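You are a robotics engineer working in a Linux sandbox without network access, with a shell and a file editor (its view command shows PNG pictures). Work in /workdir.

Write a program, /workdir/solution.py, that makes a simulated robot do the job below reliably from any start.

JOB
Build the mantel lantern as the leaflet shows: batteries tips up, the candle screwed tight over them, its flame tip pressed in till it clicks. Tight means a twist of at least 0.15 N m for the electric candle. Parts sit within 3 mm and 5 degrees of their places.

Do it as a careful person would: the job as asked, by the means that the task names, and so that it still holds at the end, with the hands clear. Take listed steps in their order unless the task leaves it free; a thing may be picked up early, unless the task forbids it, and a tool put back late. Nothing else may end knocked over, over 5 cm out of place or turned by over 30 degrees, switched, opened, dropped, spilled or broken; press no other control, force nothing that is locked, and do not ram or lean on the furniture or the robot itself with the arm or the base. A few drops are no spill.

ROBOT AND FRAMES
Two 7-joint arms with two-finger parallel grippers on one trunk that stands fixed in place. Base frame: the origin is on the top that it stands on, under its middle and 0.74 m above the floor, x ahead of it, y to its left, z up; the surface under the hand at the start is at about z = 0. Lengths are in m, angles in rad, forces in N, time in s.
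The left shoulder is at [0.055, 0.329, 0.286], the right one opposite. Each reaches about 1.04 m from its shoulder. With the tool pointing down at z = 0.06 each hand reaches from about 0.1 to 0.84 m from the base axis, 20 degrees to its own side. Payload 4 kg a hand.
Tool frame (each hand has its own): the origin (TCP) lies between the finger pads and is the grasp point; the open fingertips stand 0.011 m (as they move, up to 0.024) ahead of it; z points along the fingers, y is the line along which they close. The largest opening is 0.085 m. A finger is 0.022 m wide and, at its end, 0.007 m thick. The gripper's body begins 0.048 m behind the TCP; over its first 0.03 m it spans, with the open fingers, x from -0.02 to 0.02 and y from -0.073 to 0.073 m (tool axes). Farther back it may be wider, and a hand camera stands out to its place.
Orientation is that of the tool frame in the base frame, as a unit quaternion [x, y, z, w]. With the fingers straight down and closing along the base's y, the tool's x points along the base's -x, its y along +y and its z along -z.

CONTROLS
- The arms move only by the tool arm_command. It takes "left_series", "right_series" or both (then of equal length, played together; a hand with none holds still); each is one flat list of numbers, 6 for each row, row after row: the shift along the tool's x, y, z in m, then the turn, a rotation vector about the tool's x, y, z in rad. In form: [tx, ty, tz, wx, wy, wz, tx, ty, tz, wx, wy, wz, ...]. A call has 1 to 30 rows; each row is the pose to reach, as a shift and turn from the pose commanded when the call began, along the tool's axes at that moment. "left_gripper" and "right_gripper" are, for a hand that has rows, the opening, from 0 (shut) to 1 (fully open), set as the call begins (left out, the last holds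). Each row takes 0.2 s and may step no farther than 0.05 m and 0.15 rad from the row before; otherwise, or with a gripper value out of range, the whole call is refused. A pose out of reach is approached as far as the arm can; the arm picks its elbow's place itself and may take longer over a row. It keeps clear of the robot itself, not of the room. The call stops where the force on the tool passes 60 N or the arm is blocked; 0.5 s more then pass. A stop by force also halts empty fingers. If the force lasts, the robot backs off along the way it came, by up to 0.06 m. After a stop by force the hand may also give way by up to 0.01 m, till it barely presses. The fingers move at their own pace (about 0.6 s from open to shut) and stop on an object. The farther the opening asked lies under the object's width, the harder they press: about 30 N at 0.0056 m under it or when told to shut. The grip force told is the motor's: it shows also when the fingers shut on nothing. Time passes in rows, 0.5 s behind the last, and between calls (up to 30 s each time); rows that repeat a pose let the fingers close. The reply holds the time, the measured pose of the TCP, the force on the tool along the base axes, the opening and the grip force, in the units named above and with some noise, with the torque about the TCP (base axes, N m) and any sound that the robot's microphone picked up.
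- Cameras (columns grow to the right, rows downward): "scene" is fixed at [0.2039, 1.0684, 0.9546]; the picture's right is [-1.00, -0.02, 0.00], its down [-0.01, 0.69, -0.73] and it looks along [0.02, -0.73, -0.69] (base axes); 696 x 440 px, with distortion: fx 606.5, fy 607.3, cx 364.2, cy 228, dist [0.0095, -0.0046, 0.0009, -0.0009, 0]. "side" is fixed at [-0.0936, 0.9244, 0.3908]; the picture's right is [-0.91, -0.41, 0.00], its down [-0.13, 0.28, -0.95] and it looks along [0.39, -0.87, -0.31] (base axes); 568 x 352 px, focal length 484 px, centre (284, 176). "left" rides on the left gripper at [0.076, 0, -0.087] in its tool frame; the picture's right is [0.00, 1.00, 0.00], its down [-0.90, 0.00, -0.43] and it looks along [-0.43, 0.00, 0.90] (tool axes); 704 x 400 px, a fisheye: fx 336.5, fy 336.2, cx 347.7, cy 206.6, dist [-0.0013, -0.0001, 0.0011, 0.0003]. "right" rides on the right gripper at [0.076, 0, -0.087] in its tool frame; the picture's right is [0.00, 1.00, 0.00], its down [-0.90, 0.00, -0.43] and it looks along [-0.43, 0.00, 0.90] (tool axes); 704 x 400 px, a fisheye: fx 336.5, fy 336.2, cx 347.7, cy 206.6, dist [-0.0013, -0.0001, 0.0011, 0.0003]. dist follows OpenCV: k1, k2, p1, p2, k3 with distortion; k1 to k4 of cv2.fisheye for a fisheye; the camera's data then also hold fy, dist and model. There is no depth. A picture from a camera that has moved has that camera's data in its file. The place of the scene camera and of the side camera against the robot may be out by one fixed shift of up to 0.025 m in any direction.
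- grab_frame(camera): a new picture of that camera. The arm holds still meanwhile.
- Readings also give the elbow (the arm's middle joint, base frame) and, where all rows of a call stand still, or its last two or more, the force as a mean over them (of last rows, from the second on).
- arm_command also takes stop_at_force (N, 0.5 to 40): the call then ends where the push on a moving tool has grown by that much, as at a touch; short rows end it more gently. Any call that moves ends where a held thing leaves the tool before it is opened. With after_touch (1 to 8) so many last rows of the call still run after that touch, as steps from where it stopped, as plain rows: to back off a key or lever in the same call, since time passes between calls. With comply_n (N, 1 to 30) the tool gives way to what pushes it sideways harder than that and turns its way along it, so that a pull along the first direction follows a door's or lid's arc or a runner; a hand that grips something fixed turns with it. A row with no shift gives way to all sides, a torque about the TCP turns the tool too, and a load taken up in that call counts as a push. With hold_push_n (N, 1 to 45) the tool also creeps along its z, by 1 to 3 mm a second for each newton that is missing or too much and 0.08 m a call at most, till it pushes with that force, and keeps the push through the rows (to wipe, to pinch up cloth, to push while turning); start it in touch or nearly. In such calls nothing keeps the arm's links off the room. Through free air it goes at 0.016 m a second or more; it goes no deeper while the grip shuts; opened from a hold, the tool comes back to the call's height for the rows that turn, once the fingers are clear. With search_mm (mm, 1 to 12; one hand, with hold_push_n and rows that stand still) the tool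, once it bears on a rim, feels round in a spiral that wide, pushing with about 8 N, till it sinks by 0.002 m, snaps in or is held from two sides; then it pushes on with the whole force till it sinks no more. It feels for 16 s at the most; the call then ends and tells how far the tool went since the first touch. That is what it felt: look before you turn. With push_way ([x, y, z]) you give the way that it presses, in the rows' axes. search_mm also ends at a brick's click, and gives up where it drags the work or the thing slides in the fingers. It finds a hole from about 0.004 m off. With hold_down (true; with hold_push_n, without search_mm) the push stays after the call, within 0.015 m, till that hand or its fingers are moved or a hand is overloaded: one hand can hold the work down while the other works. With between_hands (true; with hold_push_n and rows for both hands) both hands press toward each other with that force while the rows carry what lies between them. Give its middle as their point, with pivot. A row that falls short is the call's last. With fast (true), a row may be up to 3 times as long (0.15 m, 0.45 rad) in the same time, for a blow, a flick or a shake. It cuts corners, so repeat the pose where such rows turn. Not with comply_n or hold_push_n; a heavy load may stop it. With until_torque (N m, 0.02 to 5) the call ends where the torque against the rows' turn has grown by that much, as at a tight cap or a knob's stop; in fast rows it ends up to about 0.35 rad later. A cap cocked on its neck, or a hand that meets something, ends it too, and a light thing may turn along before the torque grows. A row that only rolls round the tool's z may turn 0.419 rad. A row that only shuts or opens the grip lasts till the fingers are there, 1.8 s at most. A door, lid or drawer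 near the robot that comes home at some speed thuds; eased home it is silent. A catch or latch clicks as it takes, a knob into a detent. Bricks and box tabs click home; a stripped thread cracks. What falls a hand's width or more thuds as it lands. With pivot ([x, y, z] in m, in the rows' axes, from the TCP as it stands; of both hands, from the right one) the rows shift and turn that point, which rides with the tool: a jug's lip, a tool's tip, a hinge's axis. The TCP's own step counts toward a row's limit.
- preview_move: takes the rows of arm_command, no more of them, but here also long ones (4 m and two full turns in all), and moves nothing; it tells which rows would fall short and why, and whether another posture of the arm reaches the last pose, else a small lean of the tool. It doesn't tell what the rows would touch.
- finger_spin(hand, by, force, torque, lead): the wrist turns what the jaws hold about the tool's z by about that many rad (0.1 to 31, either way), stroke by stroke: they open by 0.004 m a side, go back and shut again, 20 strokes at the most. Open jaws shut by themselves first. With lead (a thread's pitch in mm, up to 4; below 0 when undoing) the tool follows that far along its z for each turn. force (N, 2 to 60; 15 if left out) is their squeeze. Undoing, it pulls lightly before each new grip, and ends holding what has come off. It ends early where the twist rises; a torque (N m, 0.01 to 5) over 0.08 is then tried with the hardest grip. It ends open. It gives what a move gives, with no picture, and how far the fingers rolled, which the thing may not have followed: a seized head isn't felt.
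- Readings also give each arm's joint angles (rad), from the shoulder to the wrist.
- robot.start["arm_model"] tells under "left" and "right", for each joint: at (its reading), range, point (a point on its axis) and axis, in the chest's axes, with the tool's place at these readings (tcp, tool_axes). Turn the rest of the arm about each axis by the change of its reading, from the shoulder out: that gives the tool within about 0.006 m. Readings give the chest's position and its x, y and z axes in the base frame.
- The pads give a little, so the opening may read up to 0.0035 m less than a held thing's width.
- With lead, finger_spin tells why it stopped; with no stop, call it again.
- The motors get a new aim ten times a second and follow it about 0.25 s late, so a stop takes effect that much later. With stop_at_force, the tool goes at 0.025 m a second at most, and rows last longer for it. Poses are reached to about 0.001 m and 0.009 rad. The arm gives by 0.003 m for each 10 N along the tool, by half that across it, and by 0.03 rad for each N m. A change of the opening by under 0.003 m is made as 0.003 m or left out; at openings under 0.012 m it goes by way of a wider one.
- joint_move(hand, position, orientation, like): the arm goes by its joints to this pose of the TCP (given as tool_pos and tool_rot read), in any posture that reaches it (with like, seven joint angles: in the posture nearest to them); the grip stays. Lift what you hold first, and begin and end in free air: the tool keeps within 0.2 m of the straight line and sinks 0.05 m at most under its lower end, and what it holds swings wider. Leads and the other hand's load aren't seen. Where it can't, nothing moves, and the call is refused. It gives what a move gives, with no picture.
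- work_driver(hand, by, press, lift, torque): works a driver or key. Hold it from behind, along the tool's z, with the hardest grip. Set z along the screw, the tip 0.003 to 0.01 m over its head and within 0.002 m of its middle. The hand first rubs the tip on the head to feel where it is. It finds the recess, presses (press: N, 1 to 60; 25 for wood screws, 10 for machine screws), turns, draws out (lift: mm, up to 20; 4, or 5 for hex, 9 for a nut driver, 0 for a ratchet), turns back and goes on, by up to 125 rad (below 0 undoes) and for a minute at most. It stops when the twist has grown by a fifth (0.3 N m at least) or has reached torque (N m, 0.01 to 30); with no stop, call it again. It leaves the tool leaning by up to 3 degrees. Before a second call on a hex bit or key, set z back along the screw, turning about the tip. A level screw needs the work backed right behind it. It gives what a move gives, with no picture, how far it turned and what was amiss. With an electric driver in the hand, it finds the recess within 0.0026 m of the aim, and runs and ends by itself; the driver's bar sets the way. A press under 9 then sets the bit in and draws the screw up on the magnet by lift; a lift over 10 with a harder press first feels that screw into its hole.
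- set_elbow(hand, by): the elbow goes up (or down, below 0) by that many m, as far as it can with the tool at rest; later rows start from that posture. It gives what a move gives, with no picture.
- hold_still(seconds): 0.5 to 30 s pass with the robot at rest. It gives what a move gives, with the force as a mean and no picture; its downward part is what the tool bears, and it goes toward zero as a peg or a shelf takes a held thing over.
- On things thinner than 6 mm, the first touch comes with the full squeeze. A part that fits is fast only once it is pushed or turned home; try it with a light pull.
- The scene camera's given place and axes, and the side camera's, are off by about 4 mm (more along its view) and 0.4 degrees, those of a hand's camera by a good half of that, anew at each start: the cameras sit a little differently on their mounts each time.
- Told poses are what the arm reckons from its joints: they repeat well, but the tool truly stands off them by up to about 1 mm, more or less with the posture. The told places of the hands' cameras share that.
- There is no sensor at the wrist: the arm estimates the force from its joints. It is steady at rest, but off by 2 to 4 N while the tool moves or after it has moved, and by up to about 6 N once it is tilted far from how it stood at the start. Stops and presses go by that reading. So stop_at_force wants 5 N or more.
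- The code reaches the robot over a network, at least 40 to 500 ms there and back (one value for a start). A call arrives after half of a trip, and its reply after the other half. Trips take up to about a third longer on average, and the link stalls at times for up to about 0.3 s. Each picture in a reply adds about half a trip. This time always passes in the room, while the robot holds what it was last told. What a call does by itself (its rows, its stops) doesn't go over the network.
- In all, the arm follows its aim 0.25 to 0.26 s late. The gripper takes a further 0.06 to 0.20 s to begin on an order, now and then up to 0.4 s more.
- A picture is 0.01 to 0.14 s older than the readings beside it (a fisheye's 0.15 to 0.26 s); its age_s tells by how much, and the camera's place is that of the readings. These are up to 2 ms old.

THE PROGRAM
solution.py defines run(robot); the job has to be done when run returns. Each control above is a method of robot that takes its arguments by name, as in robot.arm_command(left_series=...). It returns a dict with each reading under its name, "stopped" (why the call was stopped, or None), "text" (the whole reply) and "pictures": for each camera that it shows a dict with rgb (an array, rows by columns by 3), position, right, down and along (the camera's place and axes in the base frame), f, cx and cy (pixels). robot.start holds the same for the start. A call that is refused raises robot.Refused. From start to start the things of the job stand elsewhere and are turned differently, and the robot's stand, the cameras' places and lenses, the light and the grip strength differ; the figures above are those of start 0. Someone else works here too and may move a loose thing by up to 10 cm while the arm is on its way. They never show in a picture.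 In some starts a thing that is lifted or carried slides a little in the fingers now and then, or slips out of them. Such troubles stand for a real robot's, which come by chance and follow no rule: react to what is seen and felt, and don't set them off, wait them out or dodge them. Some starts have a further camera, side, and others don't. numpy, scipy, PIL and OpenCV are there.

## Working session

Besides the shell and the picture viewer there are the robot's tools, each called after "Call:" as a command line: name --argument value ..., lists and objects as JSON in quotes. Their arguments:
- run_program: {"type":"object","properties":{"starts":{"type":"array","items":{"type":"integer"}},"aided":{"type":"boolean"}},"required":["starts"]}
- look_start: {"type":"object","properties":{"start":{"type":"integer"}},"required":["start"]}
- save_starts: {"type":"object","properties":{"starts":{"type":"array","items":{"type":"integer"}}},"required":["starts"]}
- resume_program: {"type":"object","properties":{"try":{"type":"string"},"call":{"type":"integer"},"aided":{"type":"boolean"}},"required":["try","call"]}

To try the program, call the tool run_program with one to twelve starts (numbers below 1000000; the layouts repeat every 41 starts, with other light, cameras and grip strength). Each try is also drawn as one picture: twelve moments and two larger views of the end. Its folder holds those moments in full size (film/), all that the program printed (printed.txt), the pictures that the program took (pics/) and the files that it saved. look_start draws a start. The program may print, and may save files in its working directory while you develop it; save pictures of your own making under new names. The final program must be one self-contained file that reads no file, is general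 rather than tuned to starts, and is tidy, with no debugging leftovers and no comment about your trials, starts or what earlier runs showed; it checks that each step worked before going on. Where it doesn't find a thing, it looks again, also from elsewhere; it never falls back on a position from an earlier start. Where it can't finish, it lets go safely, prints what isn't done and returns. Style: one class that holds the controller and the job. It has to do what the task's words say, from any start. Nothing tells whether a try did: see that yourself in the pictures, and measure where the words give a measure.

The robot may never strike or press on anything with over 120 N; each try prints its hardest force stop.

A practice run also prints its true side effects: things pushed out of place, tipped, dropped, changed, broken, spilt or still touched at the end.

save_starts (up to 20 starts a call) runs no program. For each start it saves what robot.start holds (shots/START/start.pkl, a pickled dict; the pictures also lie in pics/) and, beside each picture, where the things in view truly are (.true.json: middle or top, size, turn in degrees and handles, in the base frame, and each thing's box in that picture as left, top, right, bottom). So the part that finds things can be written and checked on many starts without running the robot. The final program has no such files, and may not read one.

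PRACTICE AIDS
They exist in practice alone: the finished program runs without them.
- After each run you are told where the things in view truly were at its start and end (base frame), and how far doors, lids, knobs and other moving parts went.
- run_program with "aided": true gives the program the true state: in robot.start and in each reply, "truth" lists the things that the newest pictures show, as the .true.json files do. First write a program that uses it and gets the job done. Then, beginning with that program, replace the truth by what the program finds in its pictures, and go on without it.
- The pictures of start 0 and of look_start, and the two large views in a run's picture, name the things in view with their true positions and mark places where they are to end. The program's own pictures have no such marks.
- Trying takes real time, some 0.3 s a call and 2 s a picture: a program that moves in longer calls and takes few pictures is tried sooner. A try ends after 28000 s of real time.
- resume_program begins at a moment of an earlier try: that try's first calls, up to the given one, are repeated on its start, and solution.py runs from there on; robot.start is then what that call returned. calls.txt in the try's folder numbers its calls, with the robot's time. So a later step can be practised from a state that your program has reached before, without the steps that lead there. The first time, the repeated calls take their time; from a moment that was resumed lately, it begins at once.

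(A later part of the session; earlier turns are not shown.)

```bash
cd /workdir && cat src/20_pictures.py src/30_fitting.py
```

```text
    # ------------------------------------------------------------------ pictures

    def look(self, hand):
        """A new view through a hand's camera."""
        self.move(hand, rest=1)
        view = self.read_picture(hand, self.send("grab_frame", camera=hand)["pictures"][hand])
        if "leaflet" in self.room:
            self.cover_convex(view, self.room["leaflet"])
        self.dump(view)
        return view

    def read_picture(self, hand, picture):
        axes = Rotation.from_matrix(np.column_stack([picture["right"], picture["down"], picture["along"]])).as_matrix()
        rgb = picture["rgb"].astype(np.float32)
        view = {"hand": hand, "eye": np.array(picture["position"], float), "axes": axes, "tool": self.pose(hand),
                "focal": np.array([picture["f"], picture["fy"]]), "centre": np.array([picture["cx"], picture["cy"]]),
                "bend": np.r_[picture["dist"][::-1], 1], "image": cv2.GaussianBlur(np.sqrt(rgb * 255), (0, 0), 0.7)}
        if hand not in self.rays:
            flat = (np.dstack(np.indices(rgb.shape[:2])[::-1]) - view["centre"]) / view["focal"]
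            angle = bent = np.linalg.norm(flat, axis=2, keepdims=True)
            for _ in range(5):
                angle = bent / np.polyval(view["bend"], angle ** 2)
            self.rays[hand] = np.dstack([unit(flat) * np.sin(angle), np.cos(angle)]).astype(np.float32)
        logs = np.log(cv2.GaussianBlur(rgb, (0, 0), 0.8) + 4)
        tones = np.dstack([logs.mean(2), logs[..., 0] - logs[..., 1], logs[..., 2] - logs[..., 1]])
        view["clear"] = self.clear_of_robot(view)
        wood = view["clear"] & (tones[..., 1] > 0.1) & (tones[..., 2] < -0.22) & (tones[..., 0] > 3.9)
        if wood.mean() > 0.08 or hand not in self.wood:
            self.wood[hand] = np.median(tones[wood], axis=0) if wood.any() else np.array([4.8, 0.23, -0.34])
        view["light"] = tones[..., 0] - self.wood[hand][0]
        view["colours"] = self.colours(*(tones - self.wood[hand]).transpose(2, 0, 1))
        return view

    @staticmethod
    def colours(light, red, blue):
        """How well each pixel fits each colour, from its log ratios to the wood."""
        brown = ramp(np.abs(blue), 0.16, 0.1) * ramp(red, -0.12, -0.07)
        bleached = ramp(blue, 0.1, 0.16) * ramp(red, -0.06, -0.12) * ramp(blue, 0.48, 0.38)
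        layers = {FREE: brown * ramp(light, -1.1, -0.8), WOOD: brown * ramp(light, -0.4, -0.2),
                  DARK: brown * ramp(light, -0.12, -0.35), HOLE: ramp(light, -0.5, -1.0),
                  PALE: bleached * ramp(blue, 0.12, 0.22) * ramp(light, -0.5, -0.25),
                  CREAM: bleached * ramp(blue, 0.3, 0.23) * ramp(light, -0.1, 0.25),
                  BLUE: ramp(blue, 0.25, 0.45) * ramp(light, 0, -0.3),
                  ORANGE: ramp(blue, -0.15, -0.35) * ramp(red, 0.03, 0.09),
                  BRASS: ramp(blue, -0.13, -0.28) * ramp(red, 0.12, 0.06),
                  DULL: ramp(blue, 0.06, 0.14) * ramp(red, -0.04, -0.1) * ramp(light, -0.9, -0.6)}
        return np.dstack([layers[k] for k in sorted(layers)]).astype(np.float16)

    def camera(self, view, mount=None):
        mount = self.mount[view["hand"]] if mount is None else mount
        return view["eye"] + view["axes"] @ mount[:3], view["axes"] @ turned(mount[3:])

    def project(self, view, points, mount=None):
        eye, axes = self.camera(view, mount)
        local = (points - eye) @ axes
        out = np.hypot(local[..., :1], local[..., 1:2]) + 1e-12
        angle = np.arctan2(out, local[..., 2:])
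        return view["centre"] + view["focal"] * local[..., :2] * (angle * np.polyval(view["bend"], angle ** 2) / out)

    def pixels(self, view, points):
        """Row and column of each point in a view, and whether the view shows that pixel."""
        spots = np.rint(self.project(view, points)).astype(int)
        inside = np.clip(spots, 3, np.array(view["clear"].shape[::-1]) - 4)
        index = inside[..., 1], inside[..., 0]
        return index, (spots == inside).all(-1) & view["clear"][index]

    def covered(self, view, centres, radii):
        """The pixels that these balls cover."""
        eye, axes = self.camera(view)
        local = (centres - eye) @ axes
        distance = np.linalg.norm(local, axis=1)
        cover = np.zeros(view["image"].shape[:2], bool)
        for way, far, radius in zip(unit(local).astype(np.float32), distance, radii):
            if far > 1.05 * radius and way[2] > -0.2:
                cover |= self.rays[view["hand"]] @ way > math.sqrt(1 - (radius / far) ** 2)
        return cover

    def clear_of_robot(self, view):
        """The pixels within the lens's circle that show no part of the robot."""
        hand, other = view["hand"], HANDS[view["hand"] == "left"]
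        place, axes = view["tool"]
        opening = self.opening(hand)
        tip, half = self.finger_reach(opening), opening / 2
        centres, radii = (list(a) for a in self.body_balls(other, self.joints(other)[None], self.opening(other)))
        centres = list(centres[0])
        for base, axis, radius, low, high in self.robot_cylinders():
            line = base + np.arange(low + 0.01, high, 0.5 * radius + 0.007)[:, None] * axis
            centres, radii = centres + list(line), radii + [radius] * len(line)
        hidden = self.covered(view, np.array(centres), radii).astype(np.uint8)
        pad = 0.012, [(half - 0.001, tip + 0.001), (half + 0.009, tip + 0.001), (half + 0.016, tip - 0.04), (half, tip - 0.04)]
        links = 0.014, [(half - 0.001, tip - 0.039), (half + 0.028, tip - 0.042), (0.068, -0.066), (0, -0.066), (0, -0.048)]
        for (width, corners), sign in itertools.product((pad, links), (-1, 1)):
            points = np.array([(x, sign * y, z) for x in (-width, width) for y, z in corners])
            points = (points + np.linspace(0, 1, 4)[:, None, None] * (np.roll(points, 1, 0) - points)).reshape(-1, 3)
            outline = self.project(view, place + points @ axes.T)
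            cv2.fillConvexPoly(hidden, cv2.convexHull(np.rint(outline).astype(np.int32)), 1)
        return (hidden == 0) & (self.rays[hand][..., 2] > 0.5)

    def cover_convex(self, view, solid):
        """Takes the pixels that show a convex solid out of a view."""
        eye, axes = self.camera(view)
        normals, offsets = solid
        slope = self.rays[view["hand"]] @ (normals @ axes).T.astype(np.float32)
        with np.errstate(divide="ignore", invalid="ignore"):
            far = (offsets - normals @ eye).astype(np.float32) / slope
        view["clear"] &= np.where(slope < 0, far, 0).max(2) > np.where(slope > 0, far, 9).min(2)

    # ------------------------------------------------------------------ finding things

    def evidence(self, views, points):
        """The colours that the views agree on at these points; a point in no view has a little of each."""
        total, weight = np.zeros(points.shape[:-1] + (DULL + 1,), np.float32), np.zeros(points.shape[:-1])
        free = np.zeros(points.shape[:-1])
        for view in views:
            index, shown = self.pixels(view, points)
            colours = view["colours"][index].astype(np.float32)
            share = shown / ((points - view["eye"]) ** 2).sum(-1)
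            total += colours * share[..., None]
            weight += share
            free = np.maximum(free, colours[..., FREE] * shown)
        mean = total / (weight[..., None] + 1e-9)
        mean[..., FREE] = free
        mean[weight == 0] = 0.12
        return mean

    def match(self, views, pattern, angles, centre, span, step):
        """Scores a pattern of coloured points over a grid on the table; gives places, best scores and best angles."""
        rim = int(max(np.hypot(*points[:, :2].T).max() for _, points in pattern) / step) + 2
        size = 2 * int(span / step) + 1
        line = (np.arange(size + 2 * rim) - rim - size // 2) * step
        grid = np.dstack(np.meshgrid(centre[0] + line, centre[1] + line, indexing="ij"))
        layers = {}
        for height in {round(z, 3) for _, points in pattern for z in points[:, 2]}:
            colours = self.evidence(views, np.dstack([grid, np.full(grid.shape[:2], height)]))
            layers.update({(height, colour): colours[..., colour].copy() for colour, _ in pattern})
        best, best_angle = np.zeros((size, size)), np.zeros((size, size))
        for angle in angles:
            score = 1.0
            for colour, points in pattern:
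                cells = np.rint(points @ turned(angle * UP)[:2].T / step).astype(int) + rim
                score = score * (0.01 + sum(layers[round(z, 3), colour][i:i + size, j:j + size]
                                            for (i, j), z in zip(cells, points[:, 2])) / len(points))
            best_angle[score > best] = angle
            best = np.maximum(best, score)
        return grid[rim:-rim, rim:-rim], best ** (1 / len(pattern)), best_angle

    @staticmethod
    def pattern_of(kind, base, axis):
        """A part's coloured points; of a part that lies, only two of each ring, on its upper side."""
        first, second = across(axis)
        angles = np.arange(8) * math.pi / 4 if abs(axis[2]) > 0.7 else np.array([-0.7, 0.7 - math.pi])
        ring = np.outer(np.cos(angles), first) + np.outer(np.sin(angles), second)
        return [(colour, np.vstack([base + height * axis + radius * ring[:len(ring) if radius else 1]
                                    for radius, height in rings])) for colour, rings in LOOKS[kind]]

    def likeness(self, views, name, pose):
        """From 0 to 1, how well the views' colours agree with a part at this pose."""
        shares = [0.01 + self.evidence(views, points)[:, colour].mean()
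                  for colour, points in self.pattern_of(kind_of(name), *pose)]
        return np.prod(shares) ** (1 / len(shares))

    def candidates(self, views, kind, centre, span, step):
        """The likeliest poses of a kind of part on the table, as (score, base, axis), the best first."""
        length, radius, found = LENGTH[kind], SECTION[kind][0][:, 0].max(), []
        upright, lying = (np.zeros(3), UP), (np.array([-length / 2, 0, radius]), level(0.0))
        rests = {"battery": [(1, *upright), (0.85, *lying), (0.8, length * UP, -UP)], "candle": [(1, *lying), (0.8, *upright)],
                 "flame": [(1, *lying)], "chimney": [(1, *upright), (0.8, *lying)]}.get(kind, [(1, *upright)])
        for odds, base, axis in rests:
            angles = [0.0] if axis[2] else np.radians(np.arange(0, 360, 10))
            places, scores, angles = self.match(views, self.pattern_of(kind, base, axis), angles, centre, span, step)
            scores = odds * cv2.GaussianBlur(scores, (0, 0), 0.7) * self.on_table(places, 0.8 * radius)
            for _ in range(3):
                top = np.unravel_index(scores.argmax(), scores.shape)
                turn = turned(angles[top] * UP)
                found.append((scores[top], np.r_[places[top], 0] + turn @ base, turn @ axis))
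                scores[np.linalg.norm(places - places[top], axis=2) < 0.4 * length] = 0
        return sorted(found, key=lambda item: -item[0])

    def on_table(self, places, margin):
        points = np.dstack([places, np.full(places.shape[:2], 0.03)])
        return np.all([(points @ normals.T - offsets).max(-1) > margin - 0.012
                       for name, (normals, offsets) in self.room.items() if name != "block"], axis=0)

    def box(self, place, angle, faces):
        """A convex solid from its faces (normal, offset) in its own frame."""
        normals = np.array([normal for normal, _ in faces], float) @ turned(angle * UP).T
        return normals, np.array([offset for _, offset in faces]) + normals[:, :2] @ place

    def best_match(self, views, pattern, centre, span, step):
        """A pattern's place and angle, first roughly and then finely."""
        angles = np.radians(np.arange(0, 360, 6))
        for _ in range(2):
            places, scores, best = self.match(views, pattern, angles, centre, span, step)
            top = np.unravel_index(scores.argmax(), scores.shape)
            centre, angles, span, step = places[top], best[top] + np.radians(np.arange(-6, 6.1, 1.5)), 2 * step, step / 2
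        return scores[top], centre, best[top]

    def find_leaflet(self, views):
        """Enters the leaflet as an obstacle and gives the way from its face to its back."""
        def face(xs, zs, ahead):
            return np.array([(x, -0.0965 + 0.51 * z - ahead, z) for x in xs for z in zs])

        width, heights = np.linspace(-0.195, 0.195, 7), (0.015, 0.07, 0.14, 0.22)
        pattern = [(PALE, face(width, heights[:1], 0)), (PALE, face(width, heights[1:], 0)), (FREE, face(width, [0], 0.012)),
                   (FREE, face(width, [0], 0.14))]
        for end in (-1, 1):
            pattern += [(FREE, face([end * 0.225], heights[:3], 0)), (PALE, face([end * 0.2], heights[:3], 0))]
        score, place, angle = self.best_match(views, pattern, (0.45, 0), 0.5, 0.01)
        if score < 0.4:
            return None
        self.room["leaflet"] = self.box(place, angle, [((1, 0, 0), 0.218), ((-1, 0, 0), 0.218), ((0, 0, 1), 0.272),
                                                       ((0, 1, 0), 0.1), ((0, -0.891, 0.454), 0.093), ((0, 0, -1), 0)])
        return level(angle + math.pi / 2)

    def find_boards(self, views, back):
        """Enters the boards round the table as obstacles; behind the leaflet stands the room's wall."""
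        line = np.arange(-1.5, 1.5, 0.01)
        grid = np.dstack(np.meshgrid(line, line, indexing="ij"))
        free, board = (self.evidence(views, np.dstack([grid, np.full(grid.shape[:2], z)]))[..., colour]
                       for z, colour in ((0, FREE), (0.06, DULL)))
        free, board = (ramp(layer, 0.3, 0.8) for layer in (free, board))
        lengths = []
        for degrees in range(360):
            spin = cv2.getRotationMatrix2D((150, 150), -degrees, 1)
            near, far = (cv2.warpAffine(layer, spin, layer.shape) for layer in (free, board))
            edge = (near[154:-4] + near[155:-3]) / 2 * (1 - near[157:-1]) * (far[157:-1] + far[158:]) / 2
            lengths.append(0.01 * edge.sum(1))
        lengths = np.array(lengths)
        first = lengths.max(1).reshape(4, 90).sum(0).argmax()
        for degrees in range(first, 360, 90):
            way, offset = level(math.radians(degrees)), 0.06 + 0.01 * lengths[degrees].argmax()
            if back is not None and way @ back > 0.7 and lengths[degrees].max() > 0.1:
                self.room["wall"] = self.convex([-way], [-offset - 0.02])
            if lengths[degrees].max() > 0.15:
                self.room[f"board {degrees // 90}"] = self.convex([-way, UP], [-offset, 0.17])

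    def find_block(self, views, centre, span):
        """Enters the parts block, known by its three holes, as an obstacle."""
        holes = [np.array([[x, 0, 0.018]]) for x in (-0.045, 0, 0.05)]
        ring = 0.016 * level(np.arange(6) * math.pi / 3)
        pattern = [(HOLE, hole) for hole in holes[:2]] + [(DARK, holes[2])] + [(WOOD, hole + ring) for hole in holes]
        score, place, angle = self.best_match(views, pattern, centre, span, 0.004)
        if score > 0.4:
            self.room["block"] = self.box(place, angle, [((1, 0, 0), 0.076), ((-1, 0, 0), 0.076), ((0, 1, 0), 0.026),
                                                         ((0, -1, 0), 0.026), ((0, 0, 1), 0.019)])
        return score, place, angle

    # ------------------------------------------------------------------ fitting parts to edges

    def things(self):
        """Every part's pose, the held ones too."""
        poses = dict(self.parts)
        for hand, load in self.held.items():
            if load:
                place, axes = self.pose(hand)
                poses[load[0]] = place + axes @ load[1], axes @ load[2]
        return poses

    def contour(self, view, name, base, axis):
        """Points and tangents of the edges that a part shows in a view."""
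        corners, edges = SECTION[kind_of(name)]
        eye, spokes = self.camera(view)[0], np.array(across(axis))
        ring = level(np.arange(40) * math.pi / 20)[:, :2] @ spokes
        points = [base + radius * ring + height * axis for radius, height in corners[list(edges)]]
        tangents = [np.cross(axis, ring)] * len(edges)
        out, over = spokes @ (eye - base), axis @ (eye - base)
        for (r0, z0), (r1, z1) in zip(corners, corners[1:]):
            grazing = (r0 + (over - z0) * (r1 - r0) / (z1 - z0)) / np.linalg.norm(out) if z1 - z0 > 0.002 else 1
            for sign in (-1, 1) if abs(grazing) < 0.98 else ():
                spoke = level(math.atan2(out[1], out[0]) + sign * math.acos(grazing))[:2] @ spokes
                ends = base + r0 * spoke + z0 * axis, base + r1 * spoke + z1 * axis
                points.append(np.linspace(*ends, 5 + int(350 * (z1 - z0)))[1:-1])
                tangents.append(np.tile(unit(ends[1] - ends[0]), (len(points[-1]), 1)))
        points, tangents = np.vstack(points), np.vstack(tangents)
        shown = self.unhidden(view, name, base, axis, points)
        return points[shown], tangents[shown]

    def unhidden(self, view, name, base, axis, points):
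        """Which of a part's points neither it, another part nor the robot hides."""
        steps = np.r_[np.geomspace(0.001, 0.02, 14), np.arange(0.024, 0.16, 0.004)]
        rays = points[:, None] + unit(self.camera(view)[0] - points)[:, None] * steps[:, None]
        height = (rays - base) @ axis
        radius = np.linalg.norm(rays - base - height[..., None] * axis, axis=2) + 0.0002
        corners, inside = SECTION[kind_of(name)][0], np.zeros(height.shape, bool)
        for (r0, z0), (r1, z1) in zip(corners, np.roll(corners, -1, 0)):
            if z0 != z1:
                inside ^= ((z0 > height) != (z1 > height)) & (radius < r0 + (height - z0) * (r1 - r0) / (z1 - z0))
        for other, pose in self.things().items():
            if other != name and (kind_of(other) != "foot" or name != "chimney"):
                for solid in SOLID[kind_of(other)]:
                    inside[:, 5:] |= self.cylinder_distance(rays[:, 5:], *pose, *solid) < 0.0005
        return ~inside.any(1) & self.pixels(view, points)[1]

    def normals(self, view, points, tangents, mount=None):
        """Where edge points lie in a picture, and the ways square to the edge there."""
        spots = self.project(view, points, mount)
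        return spots, unit(self.project(view, points + 1e-4 * tangents, mount) - spots)[..., ::-1] * [1, -1]

    @staticmethod
    def sample(image, spots):
        return cv2.remap(image, spots.astype(np.float32), None, cv2.INTER_CUBIC, borderMode=cv2.BORDER_REPLICATE)

    def strength(self, view, points, tangents, width=1.0):
        """From 0 to 1, how strong an edge the picture has at each of these points (rows of them)."""
        spots, normals = self.normals(view, points, tangents)
        step = self.sample(view["image"], spots + width * normals) - self.sample(view["image"], spots - width * normals)
        step = np.linalg.norm(step, axis=-1)
        return step / (step + 14 * width ** 0.5)

    def nearest_edges(self, view, spots, normals, reach):
        """How far along each normal the strongest edge within reach lies, and its weight."""
        steps = np.arange(-reach - 1, reach + 1.01, 0.5)
        line = spots[:, None] + normals[:, None] * steps[:, None]
        colours = sum(self.sample(view["image"], line + k * (normals[:, ::-1] * [1, -1])[:, None]) for k in (-1, 0, 1)) / 3
        slope = np.linalg.norm(colours[:, 2:] - colours[:, :-2], axis=-1)
        top = slope[:, 1:-1].argmax(1) + 1
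        before, peak, after = (slope[np.arange(len(slope)), top + k] for k in (-1, 0, 1))
        weight = ramp(peak, 2, 25) * (peak >= np.maximum(before, after))
        return steps[top + 1] + 0.25 * (before - after) / np.minimum(before - 2 * peak + after, -1e-6) * (weight > 0), weight

    @staticmethod
    def displaced(name, pose, twist):
        """A part's pose after a shift and a turn about its middle."""
        half = LENGTH[kind_of(name)] / 2
        axis = turned(twist[3:]) @ pose[1]
        return pose[0] + half * (pose[1] - axis) + twist[:3], axis

    def scan(self, name, pose, views, modes, tries=700):
        """The amounts of the modes (rows of shift and turn) that lay a part's contour best on edges, roughly."""
        best, middle = np.zeros(len(modes)), pose[0] + pose[1] * LENGTH[kind_of(name)] / 2
        for spread, width in ((1.0, 2.5), (0.5, 2.0), (0.2, 1.5)):
            amounts = best + spread * self.random.normal(size=(tries, len(modes))) * self.random.random((tries, 1)) ** 0.3 * 1.4
            amounts[0] = best
            twists, now = amounts @ modes, best @ modes
            turns = (Rotation.from_rotvec(twists[:, 3:]) * Rotation.from_rotvec(-now[3:])).as_matrix().transpose(0, 2, 1)
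            strengths = [np.zeros((tries, 1))]
            for view in views:
                points, tangents = self.contour(view, name, *self.displaced(name, pose, now))
                if len(points):
                    moved = (points - middle - now[:3]) @ turns + (middle + twists[:, :3])[:, None]
                    strengths.append(self.strength(view, moved, tangents @ turns, width) * self.pixels(view, moved)[1])
            best = amounts[(np.hstack(strengths).mean(1) - 0.004 * (amounts ** 2).sum(1)).argmax()]
        return best

    def fit(self, name, pose, views, modes, scan=True, calibrate=False):
        """Fits a part to the views' edges, and if asked their camera's mount too; gives its pose and the edges' strength."""
        hand, count = views[0]["hand"], len(modes)
        mount, mount_spread = self.mount[hand].copy(), calibrate * np.array([0.003] * 3 + [0.005] * 3)
        view_spread = np.array([0.0001 if calibrate else 0.001 if view["hand"] in self.calibrated else 0.003 for view in views])
        view_spread *= len(views) > 1
        amounts = np.zeros(count + 6 + 3 * len(views))
        if scan:
            amounts[:count] = self.scan(name, pose, views, modes)
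        for reach in (6, 4, 3, 2, 1.5, 1.5, 1)[0 if calibrate else 2:]:
            base, axis = self.displaced(name, pose, amounts[:count] @ modes)
            rows, misses, weights, strengths = [], [], [], []
            for k, view in enumerate(views):
                own = slice(count + 6 + 3 * k, count + 9 + 3 * k)
                shift = view_spread[k] * amounts[own]
                points, tangents = self.contour(view, name, base + shift, axis)
                if len(points) < 8:
                    continue
                spots, normals = self.normals(view, points, tangents)
                gain = np.stack([((self.project(view, points + 1e-4 * way) - spots) * normals).sum(1) for way in np.eye(3)], 1) * 1e4
                eye, axes = self.camera(view)
                row = np.zeros((len(points), len(amounts)))
                row[:, :count] = np.hstack([gain, np.cross(points - base - axis * LENGTH[kind_of(name)] / 2, gain)]) @ modes.T
                row[:, count:count + 6] = -np.hstack([gain @ axes, np.cross(points - eye, gain) @ axes]) * mount_spread
                row[:, own] = gain * view_spread[k]
                miss, weight = self.nearest_edges(view, spots, normals, reach)
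                rows, misses, weights = rows + [row], misses + [miss], weights + [weight]
                strengths.append(self.strength(view, points[None], tangents[None])[0])
            if not rows:
                return pose, 0.0
            rows, misses, weights = np.vstack(rows), np.concatenate(misses), np.concatenate(weights)
            change = np.zeros(len(amounts))
            for _ in range(6):
                weighted = rows.T * (2 * weights / (1 + ((misses - rows @ change) / max(0.4, reach / 3)) ** 2))
                change = np.linalg.solve(weighted @ rows + np.eye(len(amounts)), weighted @ misses - amounts)
            amounts += change
            self.mount[hand] = mount + mount_spread * amounts[count:count + 6]
        return self.displaced(name, pose, amounts[:count] @ modes), np.concatenate(strengths).mean()

    @staticmethod
    def resting_modes(axis, shift, turn=0.15, lift=0.0007):
        """The ways in which a part on the table may differ from its assumed pose."""
        modes = np.diag([shift, shift, lift, 0, 0, turn])
        return modes[[0, 1, 2] if abs(axis[2]) > 0.7 else [0, 1, 2, 5]]

    def best_views(self, views, name, pose):
        """Of each hand, the two nearest views that show most of a part."""
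        points = pose[0] + np.linspace(0, LENGTH[kind_of(name)], 5)[:, None] * pose[1]
        rated = sorted((np.linalg.norm(view["eye"] - points[2]) + 2 * (1 - self.pixels(view, points)[1].mean()), k)
                       for k, view in enumerate(views))
        ranked = [views[k] for rating, k in rated if rating < 1.7]
        return [view for k, view in enumerate(ranked) if sum(nearer["hand"] == view["hand"] for nearer in ranked[:k]) < 2]

    def candle_reversed(self, views, base, axis):
        """Whether the views show the candle's open end where its top, with the dark socket, is thought to be."""
        ring, vote = level(np.arange(12) * math.pi / 6)[:, :2] @ np.array(across(axis)), 0.0
        for view, (end, sign) in itertools.product(views, ((base, -1), (base + LENGTH["candle"] * axis, 1))):
            way = self.camera(view)[0] - end
            facing = sign * unit(way) @ axis
            if facing > 0.25 and self.pixels(view, end + 0.012 * ring)[1].all():
                inner, outer = (self.sample(view["light"], self.project(view, end + radius * ring)[None])[0]
                                for radius in (0.0025, 0.0115))
                vote += sign * np.clip(np.percentile(outer, 20) - inner.min() - 0.1, -0.2, 0.2) * facing / (way @ way)
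        return vote < 0

    def refit(self, name, pose, views, shift):
        """A resting part's pose fitted near an assumed one, and how sure that is; None if it is not there."""
        chosen = self.best_views(views, name, pose)
        if not chosen:
            return None
        pose, strength = self.fit(name, pose, chosen, self.resting_modes(pose[1], shift))
        if name == "candle" and self.candle_reversed(views, *pose):
            turned_round = pose[0] + LENGTH[name] * pose[1], -pose[1]
            pose, strength = self.fit(name, turned_round, chosen, self.resting_modes(pose[1], 0.002), scan=False)
        likeness = max(self.likeness(shown, name, pose) for shown in (views, chosen[:1]))
        self.note("refit", name, pose, strength, likeness)
        return (pose, strength * likeness) if strength > 0.35 and likeness > 0.5 else None

    def locate(self, name, views, centre, span, step):
        """The pose of a part within a square of the table, or None."""
        kind, results = kind_of(name), []
        half = LENGTH[kind] / 2
        others = [base + axis * LENGTH[kind_of(other)] / 2 for other, (base, axis) in self.parts.items()
                  if other != name and (kind != "foot" or other not in self.seated)]
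        found = [(score, base, axis) for score, base, axis in self.candidates(views, kind, centre, span, step)
                 if all(np.linalg.norm((base + half * axis - middle)[:2]) > 0.013 for middle in others)]
        for score, base, axis in found[:4]:
            nearest = self.best_views(views, name, (base, axis))[:1]
            if score > max(0.4, 0.8 * found[0][0]) and nearest:
                if step > 0.002 and not axis[2] and kind in ("flame", "battery"):
                    finer = self.candidates(nearest, kind, base + half * axis, 0.012, 0.0015)
                    _, base, axis = next(item for item in finer if not item[2][2])
                fitted = self.refit(name, (base, axis), views, max(step, 0.003))
                if fitted:
                    results.append((score * fitted[1], fitted[0]))
        return max(results, key=lambda item: item[0])[1] if results else None
```

```bash
cd /workdir && cat src/40_planning.py src/50_looking.py
```

```text
    # ------------------------------------------------------------------ planning

    def routes(self, hand, places, axes, opening, load=None, ignore=(), loaded=1):
        """Rates rows of tool poses that are to be passed in straight moves; gives costs and postures.

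        The load counts at the first few poses only, since it is meant to touch things at the later ones."""
        number, first = self.postures_for(hand, places[:, 0], axes[:, 0], 4)
        chain, cost = [first], 0.03 * np.abs(first - self.joints(hand)).sum(1)
        least, strain = np.ones(len(first)), np.zeros(len(first))
        for k in range(places.shape[1]):
            if not len(number):
                break
            good = np.ones(len(number), bool)
            if k:
                postures, good = self.inverse(hand, places[number, k], axes[number, k], chain[-1], 10, False)
                good &= np.abs(postures - chain[-1])[:, :6].max(1) < 1.0
                chain.append(postures)
            least = np.minimum(least, self.clearance(hand, chain[-1], opening, load if k < loaded else None, ignore, True))
            strain = np.maximum(strain, self.strain(hand, chain[-1]))
            good &= least > 0.0015
            number, cost, least, strain = number[good], cost[good], least[good], strain[good]
            chain = [postures[good] for postures in chain]
        costs, postures = np.full(len(places), np.inf), np.zeros((len(places), places.shape[1], 7))
        cost = cost + strain + 3 * ramp(least, 0.02, 0) ** 3 + 0.3 * ramp(least, 0.05, 0)
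        for k in np.argsort(-cost):
            costs[number[k]], postures[number[k]] = cost[k], [link[k] for link in chain]
        return costs, postures

    def grip_of(self, name, lean, lying):
        """A part's base and axis in the tool frame when it is gripped with this lean."""
        width, height, past, _ = GRIP[kind_of(name)]
        if lying:
            past = min(past, (width / 2 - 0.0012 - 0.011 * abs(math.cos(lean))) / math.sin(lean))
        axis = np.array([math.sin(lean), 0, -math.cos(lean)])
        return name, (self.finger_reach(width) - past) * UP - height * axis, axis

    @staticmethod
    def tool_poses(load, base, axis, sides):
        """Tool places and axes that put a held part at a pose, one for each way that the camera may face."""
        _, own_base, own_axis = load
        own_side = unit(np.cross(own_axis, [0, 1.0, 0]))
        own = np.array([own_side, np.cross(own_axis, own_side), own_axis])
        axes = np.stack(np.broadcast_arrays(sides, np.cross(axis, sides), axis), -1) @ own
        return base - axes @ own_base, axes

    @staticmethod
    def sides_of(name, axis):
        """The ways round a resting part from which it can be taken."""
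        if abs(axis[2]) > 0.7:
            return level(np.radians(np.arange(0, 360, 12)))
        rolls = np.radians([0, -9, 9, -18, 18, -26, 26] if GRIP[kind_of(name)][0] > 0.03 else [0])
        return np.outer(np.sin(rolls), across(axis)[0]) - np.outer(np.cos(rolls), UP)

    def leans_of(self, name, pose):
        width = GRIP[kind_of(name)][0]
        if pose[1][2] > 0.7:
            return np.radians([-15, 0, 15, 30, 45, 60] + [75] * (name != "roof"))
        if pose[1][2] < -0.7:
            return np.radians([105, 112])
        return np.radians([35, 45, 55, 65, 75, 85, 105, 120, 135] if width > 0.03 else [74, 80, 86, 94, 103, 110])

    def wide(self, name):
        """The opening with which the fingers go round a part."""
        return GRIP[kind_of(name)][0] + 0.012

    def pick_options(self, hand, load, pose):
        """Ways to take a resting part with this grip: costs, postures and sides."""
        sides = self.sides_of(load[0], pose[1])
        place, axes = self.tool_poses(load, *pose, sides)
        places = np.stack([place - 0.06 * axes[:, :, 2], place - 0.03 * axes[:, :, 2], place,
                           place + 0.02 * (UP - axes[:, :, 2])], 1)
        costs, postures = self.routes(hand, places, np.repeat(axes[:, None], 4, 1), self.wide(load[0]), ignore=[load[0]])
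        return costs + (abs(pose[1][2]) < 0.7) * 4 * (1 + sides[:, 2]), postures, sides

    def seat_of(self, name):
        """Where a part's lower end belongs."""
        place = self.parts["foot"][0] * [1, 1, 0] + SEAT[kind_of(name)][2] * UP
        if kind_of(name) == "battery":
            place += BORE_OFFSET * level(self.bore_angle + math.pi * (name == "battery 2"))
        return place

    def seat_options(self, hand, load, short=0.0):
        """Ways to bring a held part to its seat, or that much short of it: costs, postures and sides."""
        name = load[0]
        over, _, seat = SEAT[kind_of(name)]
        sides = level(np.radians(np.arange(0, 360, 8)))
        place, axes = self.tool_poses(load, self.seat_of(name) + short * UP, UP, sides)
        hover = place + (over - seat - short) * UP
        places = np.stack([hover + 0.005 * UP - 0.06 * sides, hover, place, place + 0.05 * unit(UP - 2 * axes[:, :, 2])], 1)
        opening = GRIP[kind_of(name)][0] + 0.005
        costs, postures = self.routes(hand, places, np.repeat(axes[:, None], 4, 1), opening, load, [name])
        return costs, postures, sides

    def best_seating(self, hand, load):
        """The best way to seat a held part: cost, postures, side, and how far short of the seat it is let go."""
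        for short in {"battery": (0.0, 0.006, 0.02), "flame": (0.004, 0.006)}.get(kind_of(load[0]), (0.0,)):
            costs, postures, sides = self.seat_options(hand, load, short)
            if np.isfinite(costs).any():
                break
        best = costs.argmin()
        return costs[best] + 100 * short, postures[best], sides[best], short

    def plan_transfer(self, name, pose, rate_goal):
        """The best way to take a part and bring it to a goal: cost, hand, grip, side, and the postures at both ends."""
        plans = []
        for hand, lean in itertools.product(HANDS, self.leans_of(name, pose)):
            load = self.grip_of(name, lean, abs(pose[1][2]) < 0.7)
            costs, postures, sides = self.pick_options(hand, load, pose)
            costs += self.random.random(len(costs)) * self.restless
            best = costs.argmin()
            if np.isfinite(costs[best]):
                cost, goal = rate_goal(hand, load)[:2]
                cost += costs[best] + 1.5 * abs(lean - GRIP[kind_of(name)][3])
                plans.append((cost, hand, load, sides[best], postures[best], goal))
        plan = min(plans, key=lambda item: item[0], default=None)
        return plan if plan and np.isfinite(plan[0]) else None

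    def make_room(self, hand, postures):
        """Parks the other arm clear of these postures of this one, unless it already is."""
        other = HANDS[hand == "left"]
        centres, radii = self.body_balls(hand, self.sampled([self.joints(hand), *postures], 0.3), FULL_OPEN)
        now = self.joints(other)
        parks = np.array([now] + [[turn, lift, 0, bend, 0, math.pi - lift - bend, np.clip(now[6], -2, 2)]
                                  for turn in np.arange(-1.5, 1.6, 0.25) for lift in (-0.4, -0.1, 0.2) for bend in (1.3, 1.6, 1.9)])
        own, sizes = self.body_balls(other, parks, self.opening(other))
        gap = self.ball_gaps(own, sizes, centres.reshape(-1, 3), np.tile(radii, len(centres))).min(1)
        lowest = (own[..., 2] - sizes).min(1)
        cost = 4 * ramp(gap, 0.13, -0.1) + 3 * ramp(lowest, 0.28, 0.1) + 0.08 * np.abs(parks - now).sum(1)
        cost[1:] += 0.15 + np.where(self.clearance(other, parks[1:], self.opening(other)) > 0.025, 0, np.inf)
        for k in np.argsort(cost)[:8]:
            if k == 0 or self.travel(other, parks[k]):
                break

    def go_along(self, hand, postures, later=()):
        """Takes the arm to the first of a route's postures."""
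        self.make_room(hand, [*postures, *later])
        if not self.travel(hand, postures[0]):
            raise Setback(f"there is no clear path for the {hand} arm")

    def go_to_best(self, hand, places, axes, extra=0.0, ignore=()):
        """Takes the empty hand to the start of the best of these routes; gives that route's places and axes."""
        costs, postures = self.routes(hand, places, axes, self.opening(hand), ignore=ignore)
        costs = costs + extra + self.random.random(len(costs)) * self.restless
        if not np.isfinite(costs).any():
            raise Setback(f"the {hand} hand cannot get where it is needed")
        self.go_along(hand, postures[costs.argmin()])
        return places[costs.argmin()], axes[costs.argmin()]

    # ------------------------------------------------------------------ looking round

    def look_round(self, hand, place):
        """Three views from above a place, each to another side."""
        outward = math.atan2(*(place - self.arms[hand]["point"][1])[1::-1])
        sides = level(outward + np.array([[-2.1, 0, 2.1], [2.1, 0, -2.1]]))
        places, axes = self.go_to_best(hand, np.tile(place, (2, 3, 1)), hand_axes(UP, sides, np.zeros((2, 3))))
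        views = []
        for turn in axes:
            self.move(hand, place, turn, opening=0)
            views.append(self.look(hand))
        return views

    def survey(self):
        """The first look at the whole table: the room, then the parts."""
        views = [self.read_picture(hand, self.state["pictures"][hand]) for hand in HANDS if hand in self.state["pictures"]]
        stations = {hand: np.array([0.4, 0.2 * sign, 0.37]) for hand, sign in zip(HANDS, (1, -1))}
        for hand in HANDS:
            self.move(hand, np.r_[self.pose(hand)[0][:2], 0.37])
        for hand in sorted(HANDS, key=lambda hand: np.linalg.norm(self.pose(hand)[0] - stations[HANDS[hand == "left"]])):
            views += self.look_round(hand, stations[hand])
        self.room = {}
        back = self.find_leaflet(views)
        for view in views * ("leaflet" in self.room):
            self.cover_convex(view, self.room["leaflet"])
        self.find_boards(views, back)
        self.find_all(views)
        return views

    def find_all(self, views):
        """Enters the block and every loose part that these views of the table show."""
        self.find_block(views, TABLE_MIDDLE, TABLE_SPAN)
        held = [load[0] for load in self.held.values() if load]
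        for name in ["foot"] + STEPS[::-1]:
            if name not in self.seated + held:
                fitted = name in self.parts and self.refit(name, self.parts[name], views, 0.004)
                self.enter(name, fitted[0] if fitted else self.locate(name, views, TABLE_MIDDLE, TABLE_SPAN, 0.004))

    def enter(self, name, pose):
        """Notes a part's pose, or that it is missing; what is built in goes with the foot."""
        if pose is None:
            self.missing.add(name)
            if name != "foot":
                self.parts.pop(name, None)
            return
        if name == "foot":
            for other in self.seated:
                self.parts[other] = self.parts[other][0] + (pose[0] - self.parts[name][0]) * [1, 1, 0], self.parts[other][1]
        self.missing.discard(name)
        self.parts[name] = pose

    def search(self, name):
        """Looks for a part from more and more places till it is found."""
        views = []
        for x, y in ((0.4, 0.2), (0.4, -0.2), (0.6, 0.1), (0.6, -0.15), (0.28, 0.05), (0.3, -0.05), (0.42, 0.4), (0.42, -0.4)):
            hand = HANDS[y < 0]
            try:
                if not self.held[hand]:
                    views = views[-6:] + self.look_round(hand, np.array([x, y, 0.36]) + self.random.normal(0, 0.01, 3))
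            except Setback:
                continue
            if len(views) >= 6 or self.held[HANDS[hand == "left"]]:
                self.find_all(views)
                if name not in self.missing:
                    return
        raise Setback(f"the {name} is nowhere to be seen")

    def confirm(self, name, views):
        """A part's exact pose in close views; a part that has gone from its place is a setback."""
        before = self.parts[name]
        fitted = self.refit(name, before, views, 0.004)
        half = LENGTH[kind_of(name)] / 2
        pose = fitted[0] if fitted else self.locate(name, views[-1:], before[0] + half * before[1], 0.13, 0.002)
        self.enter(name, pose)
        if pose is None or np.linalg.norm(pose[0] + half * pose[1] - before[0] - half * before[1]) > 0.012 or pose[1] @ before[1] < 0.96:
            raise Setback(f"the {name} is not where it was")
        return pose

    def find_bores(self, views):
        """The angle of the line through the battery holder's two bores."""
        angles = np.radians(np.arange(0, 180, 0.5)) + (self.bore_angle or 0) - math.pi / 2
        spokes, score = level(np.arange(24) * math.pi / 12), np.zeros(len(angles))
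        base = self.parts["foot"][0] + SEAT["battery"][1] * UP
        for view, sign in itertools.product(views, (-1, 1)):
            middles = base + sign * BORE_OFFSET * level(angles)[:, None]
            inner, outer = (self.sample(view["light"], self.project(view, middles + (BORE_RADIUS + k) * spokes)) for k in (-0.001, 0.001))
            shown = self.unhidden(view, "foot", *self.parts["foot"], (middles + BORE_RADIUS * spokes).reshape(-1, 3))
            score += (np.clip(outer - inner, -0.2, 0.8) * shown.reshape(inner.shape)).sum(1)
        return angles[np.convolve(score, np.hanning(9), "same").argmax()]

    def calibrate(self, hand):
        """Finds how the hand's camera sits, from views of the foot with the hand rolled to several sides."""
        leans, angles = (a.ravel() for a in np.meshgrid([0, 0.35, 0.7], np.radians(np.arange(0, 360, 20))))
        stops = ((0.24, 0), (0.11, 0), (0.11, 1), (0.11, 2), (0.24, 2))
        first = hand_axes(UP, level(angles), leans)
        places = np.stack([self.parts["foot"][0] + 0.02 * UP - far * first[:, :, 2] for far, _ in stops], 1)
        axes = np.stack([first @ turned(roll * math.pi / 2 * UP) for _, roll in stops], 1)
        self.move(hand, opening=0.06)
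        views = []
        for place, turn in zip(*self.go_to_best(hand, places, axes, 2 * leans)):
            self.reach(hand, place, turn, within=0.01)
            views.append(self.look(hand))
            if len(views) == 1:
                self.confirm("foot", views)
        pose = self.fit("foot", self.parts["foot"], views, self.resting_modes(UP, 0.005), calibrate=True)[0]
        strengths = [self.strength(view, *(a[None] for a in self.contour(view, "foot", *pose))).mean() for view in views]
        self.note("calibrated", hand, self.mount[hand], pose, np.array(strengths))
        if min(strengths) < 0.45:
            self.mount[hand] = np.zeros(6)
            raise Setback("the views of the foot do not agree")
        self.calibrated.add(hand)
        self.enter("foot", pose)
        self.bore_angle = self.find_bores(views)

    def check_load(self, hand, view):
        """Measures how a held part sits in the fingers; tells whether it has slid much."""
        name, own_base, own_axis = self.held[hand]
        place, axes = self.pose(hand)
        pose = self.things()[name]
        lever = pose[0] + pose[1] * LENGTH[kind_of(name)] / 2 - place - 0.015 * axes[:, 2]
        modes = np.array([np.r_[axes[:, 0], 0, 0, 0], np.r_[axes[:, 2], 0, 0, 0],
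                          np.r_[np.cross(axes[:, 1], lever), axes[:, 1]], np.r_[axes[:, 1], 0, 0, 0],
                          np.r_[np.cross(np.cross(axes[:, 1], pose[1]), lever), np.cross(axes[:, 1], pose[1])]])
        firm, strength = self.fit(name, pose, [view], modes * np.array([[0.0004], [0.0004], [0.01], [0.0003], [0.006]]), scan=False)
        slid, better = self.fit(name, pose, [view], modes * np.array([[0.004], [0.004], [0.08], [0.0003], [0.012]]))
        base, axis = slid if better > strength + 0.025 else firm
        self.held[hand] = name, (base - place) @ axes, axis @ axes
        self.note("load", name, self.held[hand][1] - own_base, self.held[hand][2] - own_axis, strength, better)
        return np.linalg.norm(base - pose[0]) > 0.008 or axis @ pose[1] < 0.99
```

```bash
cd /workdir && cat src/60_handling.py src/70_job.py
```

```text
    # ------------------------------------------------------------------ handling

    def pick(self, hand, load, side, postures, later):
        """Takes a resting part, looking at it twice on the way."""
        name = load[0]
        width = GRIP[kind_of(name)][0]
        self.move(hand, opening=self.wide(name))
        self.go_along(hand, postures, later)
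        views = []
        for _ in range(2):
            views.append(self.look(hand))
            base, axis = self.confirm(name, views[-1:])
            place, axes = self.tool_poses(load, base, axis, unit(side - (side @ axis) * axis))
            self.reach(hand, place - 0.028 * axes[:, 2], axes, within=0.0008)
        small = width < 0.02 and abs(axis[2]) < 0.7
        if small:
            place = place - 0.004 * UP
        stopped = self.move(hand, place, axes, step=0.002 if small else 0.004, stop_at_force=6)["stopped"]
        if stopped and np.linalg.norm(self.pose(hand)[0] - place) > 0.004 + 0.004 * small:
            raise Setback(f"the fingers met something on their way to the {name}")
        if small:
            base = base + (self.pose(hand)[0][2] - place[2] - 0.0028) * UP * bool(stopped)
            self.move(hand, self.pose(hand)[0] + 0.0012 * UP)
        self.note("grasp", stopped, self.pose(hand)[0] - place)
        self.move(hand, opening=max(0, width - 0.012))
        if not width - 0.005 < self.opening(hand) < width + 0.004:
            self.move(hand, opening=self.wide(name))
            raise Setback(f"the fingers did not close on the {name}")
        place, axes = self.pose(hand)
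        own_base, own_axis = (base - place) @ axes * [1, 0, 1], unit(axis @ axes * [1, 0, 1])
        self.held[hand] = name, own_base, own_axis
        del self.parts[name]
        self.move(hand, place + 0.02 * (UP - axes[:, 2]), step=0.015)

    def bring(self, hand, base, side, within=0.002):
        """Holds the load upright with its lower end at a place."""
        self.reach(hand, *self.tool_poses(self.held[hand], base, UP, side), within=within)

    def lower(self, hand, height, step, force):
        """Lowers the load's base to a height, or till it bears on something; gives the height it got to."""
        name = self.held[hand][0]
        drop = self.things()[name][0][2] - height
        reply = self.move(hand, self.pose(hand)[0] - drop * UP, step=step, stop_at_force=force)
        self.note("lower", name, height, self.things()[name][0], reply["stopped"], np.array(self.state[hand + "_force"]))
        return self.things()[name][0][2]

    def let_go(self, hand):
        name = self.held[hand][0]
        self.parts[name], self.held[hand] = self.things()[name], None
        self.move(hand, opening=GRIP[kind_of(name)][0] + 0.007)
        place, axes = self.pose(hand)
        self.move(hand, place + 0.05 * unit(UP - 2 * axes[:, 2]), step=0.015)

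    def aim(self, name, view):
        """Where a part's seat is, by a view of what it goes onto."""
        self.confirm("foot", [view])
        if kind_of(name) == "battery":
            self.bore_angle = self.find_bores([view])
            self.note("bores", math.degrees(self.bore_angle))
        seat = self.seat_of(name)
        below = {"flame": "candle", "roof": "chimney"}.get(name)
        if below:
            self.parts[below], strength = self.fit(below, self.parts[below], [view], self.resting_modes(UP, 0.001))
            self.note("below", below, self.parts[below][0] - self.parts["foot"][0], strength)
            seat[:2] = self.parts[below][0][:2]
        return seat

    def seat(self, hand):
        """Puts the held part into its seat and lets it go."""
        name = self.held[hand][0]
        over, entry, depth = SEAT[kind_of(name)]
        cost, postures, side, short = self.best_seating(hand, self.held[hand])
        if not np.isfinite(cost):
            raise Setback(f"the {name} cannot be seated from this grip")
        self.go_along(hand, postures)
        view = self.look(hand)
        slid = self.check_load(hand, view)
        seat = self.aim(name, view) * [1, 1, 0]
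        if slid:
            raise Setback(f"the {name} slid in the fingers")
        self.bring(hand, seat + over * UP, side)
        if self.check_load(hand, self.look(hand)):
            raise Setback(f"the {name} slid in the fingers")
        start = over
        for ahead, aside in ((0, 0), (1, 0), (-1, 0), (0, 1), (0, -1), (2, 0), (-2, 0)):
            offset = 0.0012 * (ahead * side + aside * np.cross(UP, side))
            self.bring(hand, seat + offset + start * UP, side, within=0.0004)
            height = self.lower(hand, entry + 0.003, 0.004, 7) if start > entry + 0.006 else start
            if height < entry + 0.006:
                height = self.lower(hand, max(entry - 0.008, depth + short - 0.001), 0.0012, 7)
            if height < entry - 0.003:
                height = self.lower(hand, depth + short - 0.002 * (not short), 0.003, 12)
                break
            start = height + 0.004
            self.look(hand)
            self.move(hand, self.pose(hand)[0] + 0.004 * UP)
        else:
            raise Setback(f"the {name} did not go into its seat")
        self.let_go(hand)
        self.parts[name] = seat + depth * UP, UP
        self.seated.append(name)
        self.look(hand)

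    def above(self, name, heights, opening, rolls):
        """Takes an empty hand, pointing down, above a built-in part; gives the hand and its axes."""
        place = self.parts[name][0] * [1, 1, 0]
        stops = [(height, 0) for height in heights] + [(heights[-1], roll) for roll in rolls]
        first = hand_axes(UP, level(np.radians(np.arange(0, 360, 15))), np.zeros(24))
        places = np.tile([place + height * UP for height, _ in stops], (24, 1, 1))
        axes = np.stack([first @ turned(roll * UP) for _, roll in stops], 1)
        costs = {hand: self.routes(hand, places, axes, opening, ignore=self.seated)[0].min() for hand in HANDS}
        hand = min(costs, key=costs.get)
        self.move(hand, opening=opening)
        return hand, self.go_to_best(hand, places, axes, ignore=self.seated)[1][0]

    def tighten(self):
        """Screws the candle down till the twist rises."""
        hand, axes = self.above("candle", (0.16, 0.095), 0.066, (1.5, 3.0, 4.5))
        view = self.look(hand)
        place = self.aim("flame", view) * [1, 1, 0]
        self.reach(hand, place + 0.13 * UP, axes, within=0.0006)
        self.move(hand, place + 0.095 * UP, axes, step=0.005, stop_at_force=7)
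        self.note(self.joints(hand))
        for _ in range(3):
            reply = self.send("finger_spin", hand=hand, by=15, force=15, torque=0.3, lead=2)
            self.note(reply["text"][-700:])
            if "twist" in (reply["stopped"] or ""):
                break
        self.move(hand, self.pose(hand)[0] + 0.06 * UP)
        self.parts["candle"] = place + 0.02 * UP, UP
        self.look(hand)

    def press_flame(self):
        hand, axes = self.above("flame", (0.2, 0.15), 0.0, ())
        self.look(hand)
        place = self.parts["flame"][0] * [1, 1, 0] + 0.0035 * axes[:, 1]
        self.reach(hand, place + 0.17 * UP, axes, within=0.0006)
        for force in (6, 20, 35):
            reply = self.move(hand, place + 0.145 * UP, axes, step=0.0012, stop_at_force=force)
            self.note(reply["text"][:900])
        self.move(hand, self.pose(hand)[0] + 0.04 * UP)
        self.look(hand)

    # ------------------------------------------------------------------ the job

    def install(self, name):
        """Takes a part, unless it is in a hand, and seats it."""
        if "foot" in self.missing:
            self.search("foot")
        holders = [hand for hand in HANDS if self.held[hand]]
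        if not holders:
            if name not in self.parts:
                self.search(name)
            plan = self.plan_transfer(name, self.parts[name], self.best_seating)
            if not plan:
                raise Setback(f"the {name} cannot be taken")
            self.note("plan", name, *plan[:2], plan[2][2], plan[3])
            self.pick(*plan[1:])
            holders = plan[1:2]
        self.seat(holders[0])

    def withdraw(self):
        """Backs each hand away from whatever it is close to."""
        for hand in HANDS:
            if self.clearance(hand, self.joints(hand)[None], self.opening(hand), self.held[hand])[0] < 0.008:
                place, axes = self.pose(hand)
                self.move(hand, place + 0.04 * (UP if self.held[hand] else unit(UP - 2 * axes[:, 2])), step=0.015)

    def persist(self, step, *arguments):
        """Tries a step till it works, a little differently after each setback."""
        for tried in range(2):
            self.restless = 0.25 * tried
            try:
                return step(*arguments)
            except Setback as setback:
                print("Setback:", setback)
                reason = setback
                self.withdraw()
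        raise reason

    def build(self):
        try:
            views = self.persist(self.survey)
            if "foot" in self.missing:
                self.search("foot")
            for hand in HANDS:
                self.persist(self.calibrate, hand)
            self.find_all(views)
            for name in STEPS:
                self.persist(self.install, name)
                if name == "candle":
                    self.persist(self.tighten)
                if name == "flame":
                    self.persist(self.press_flame)
        except Setback as setback:
            print("Not done:", setback)


def run(robot):
    LanternBuilder(robot).build()
```

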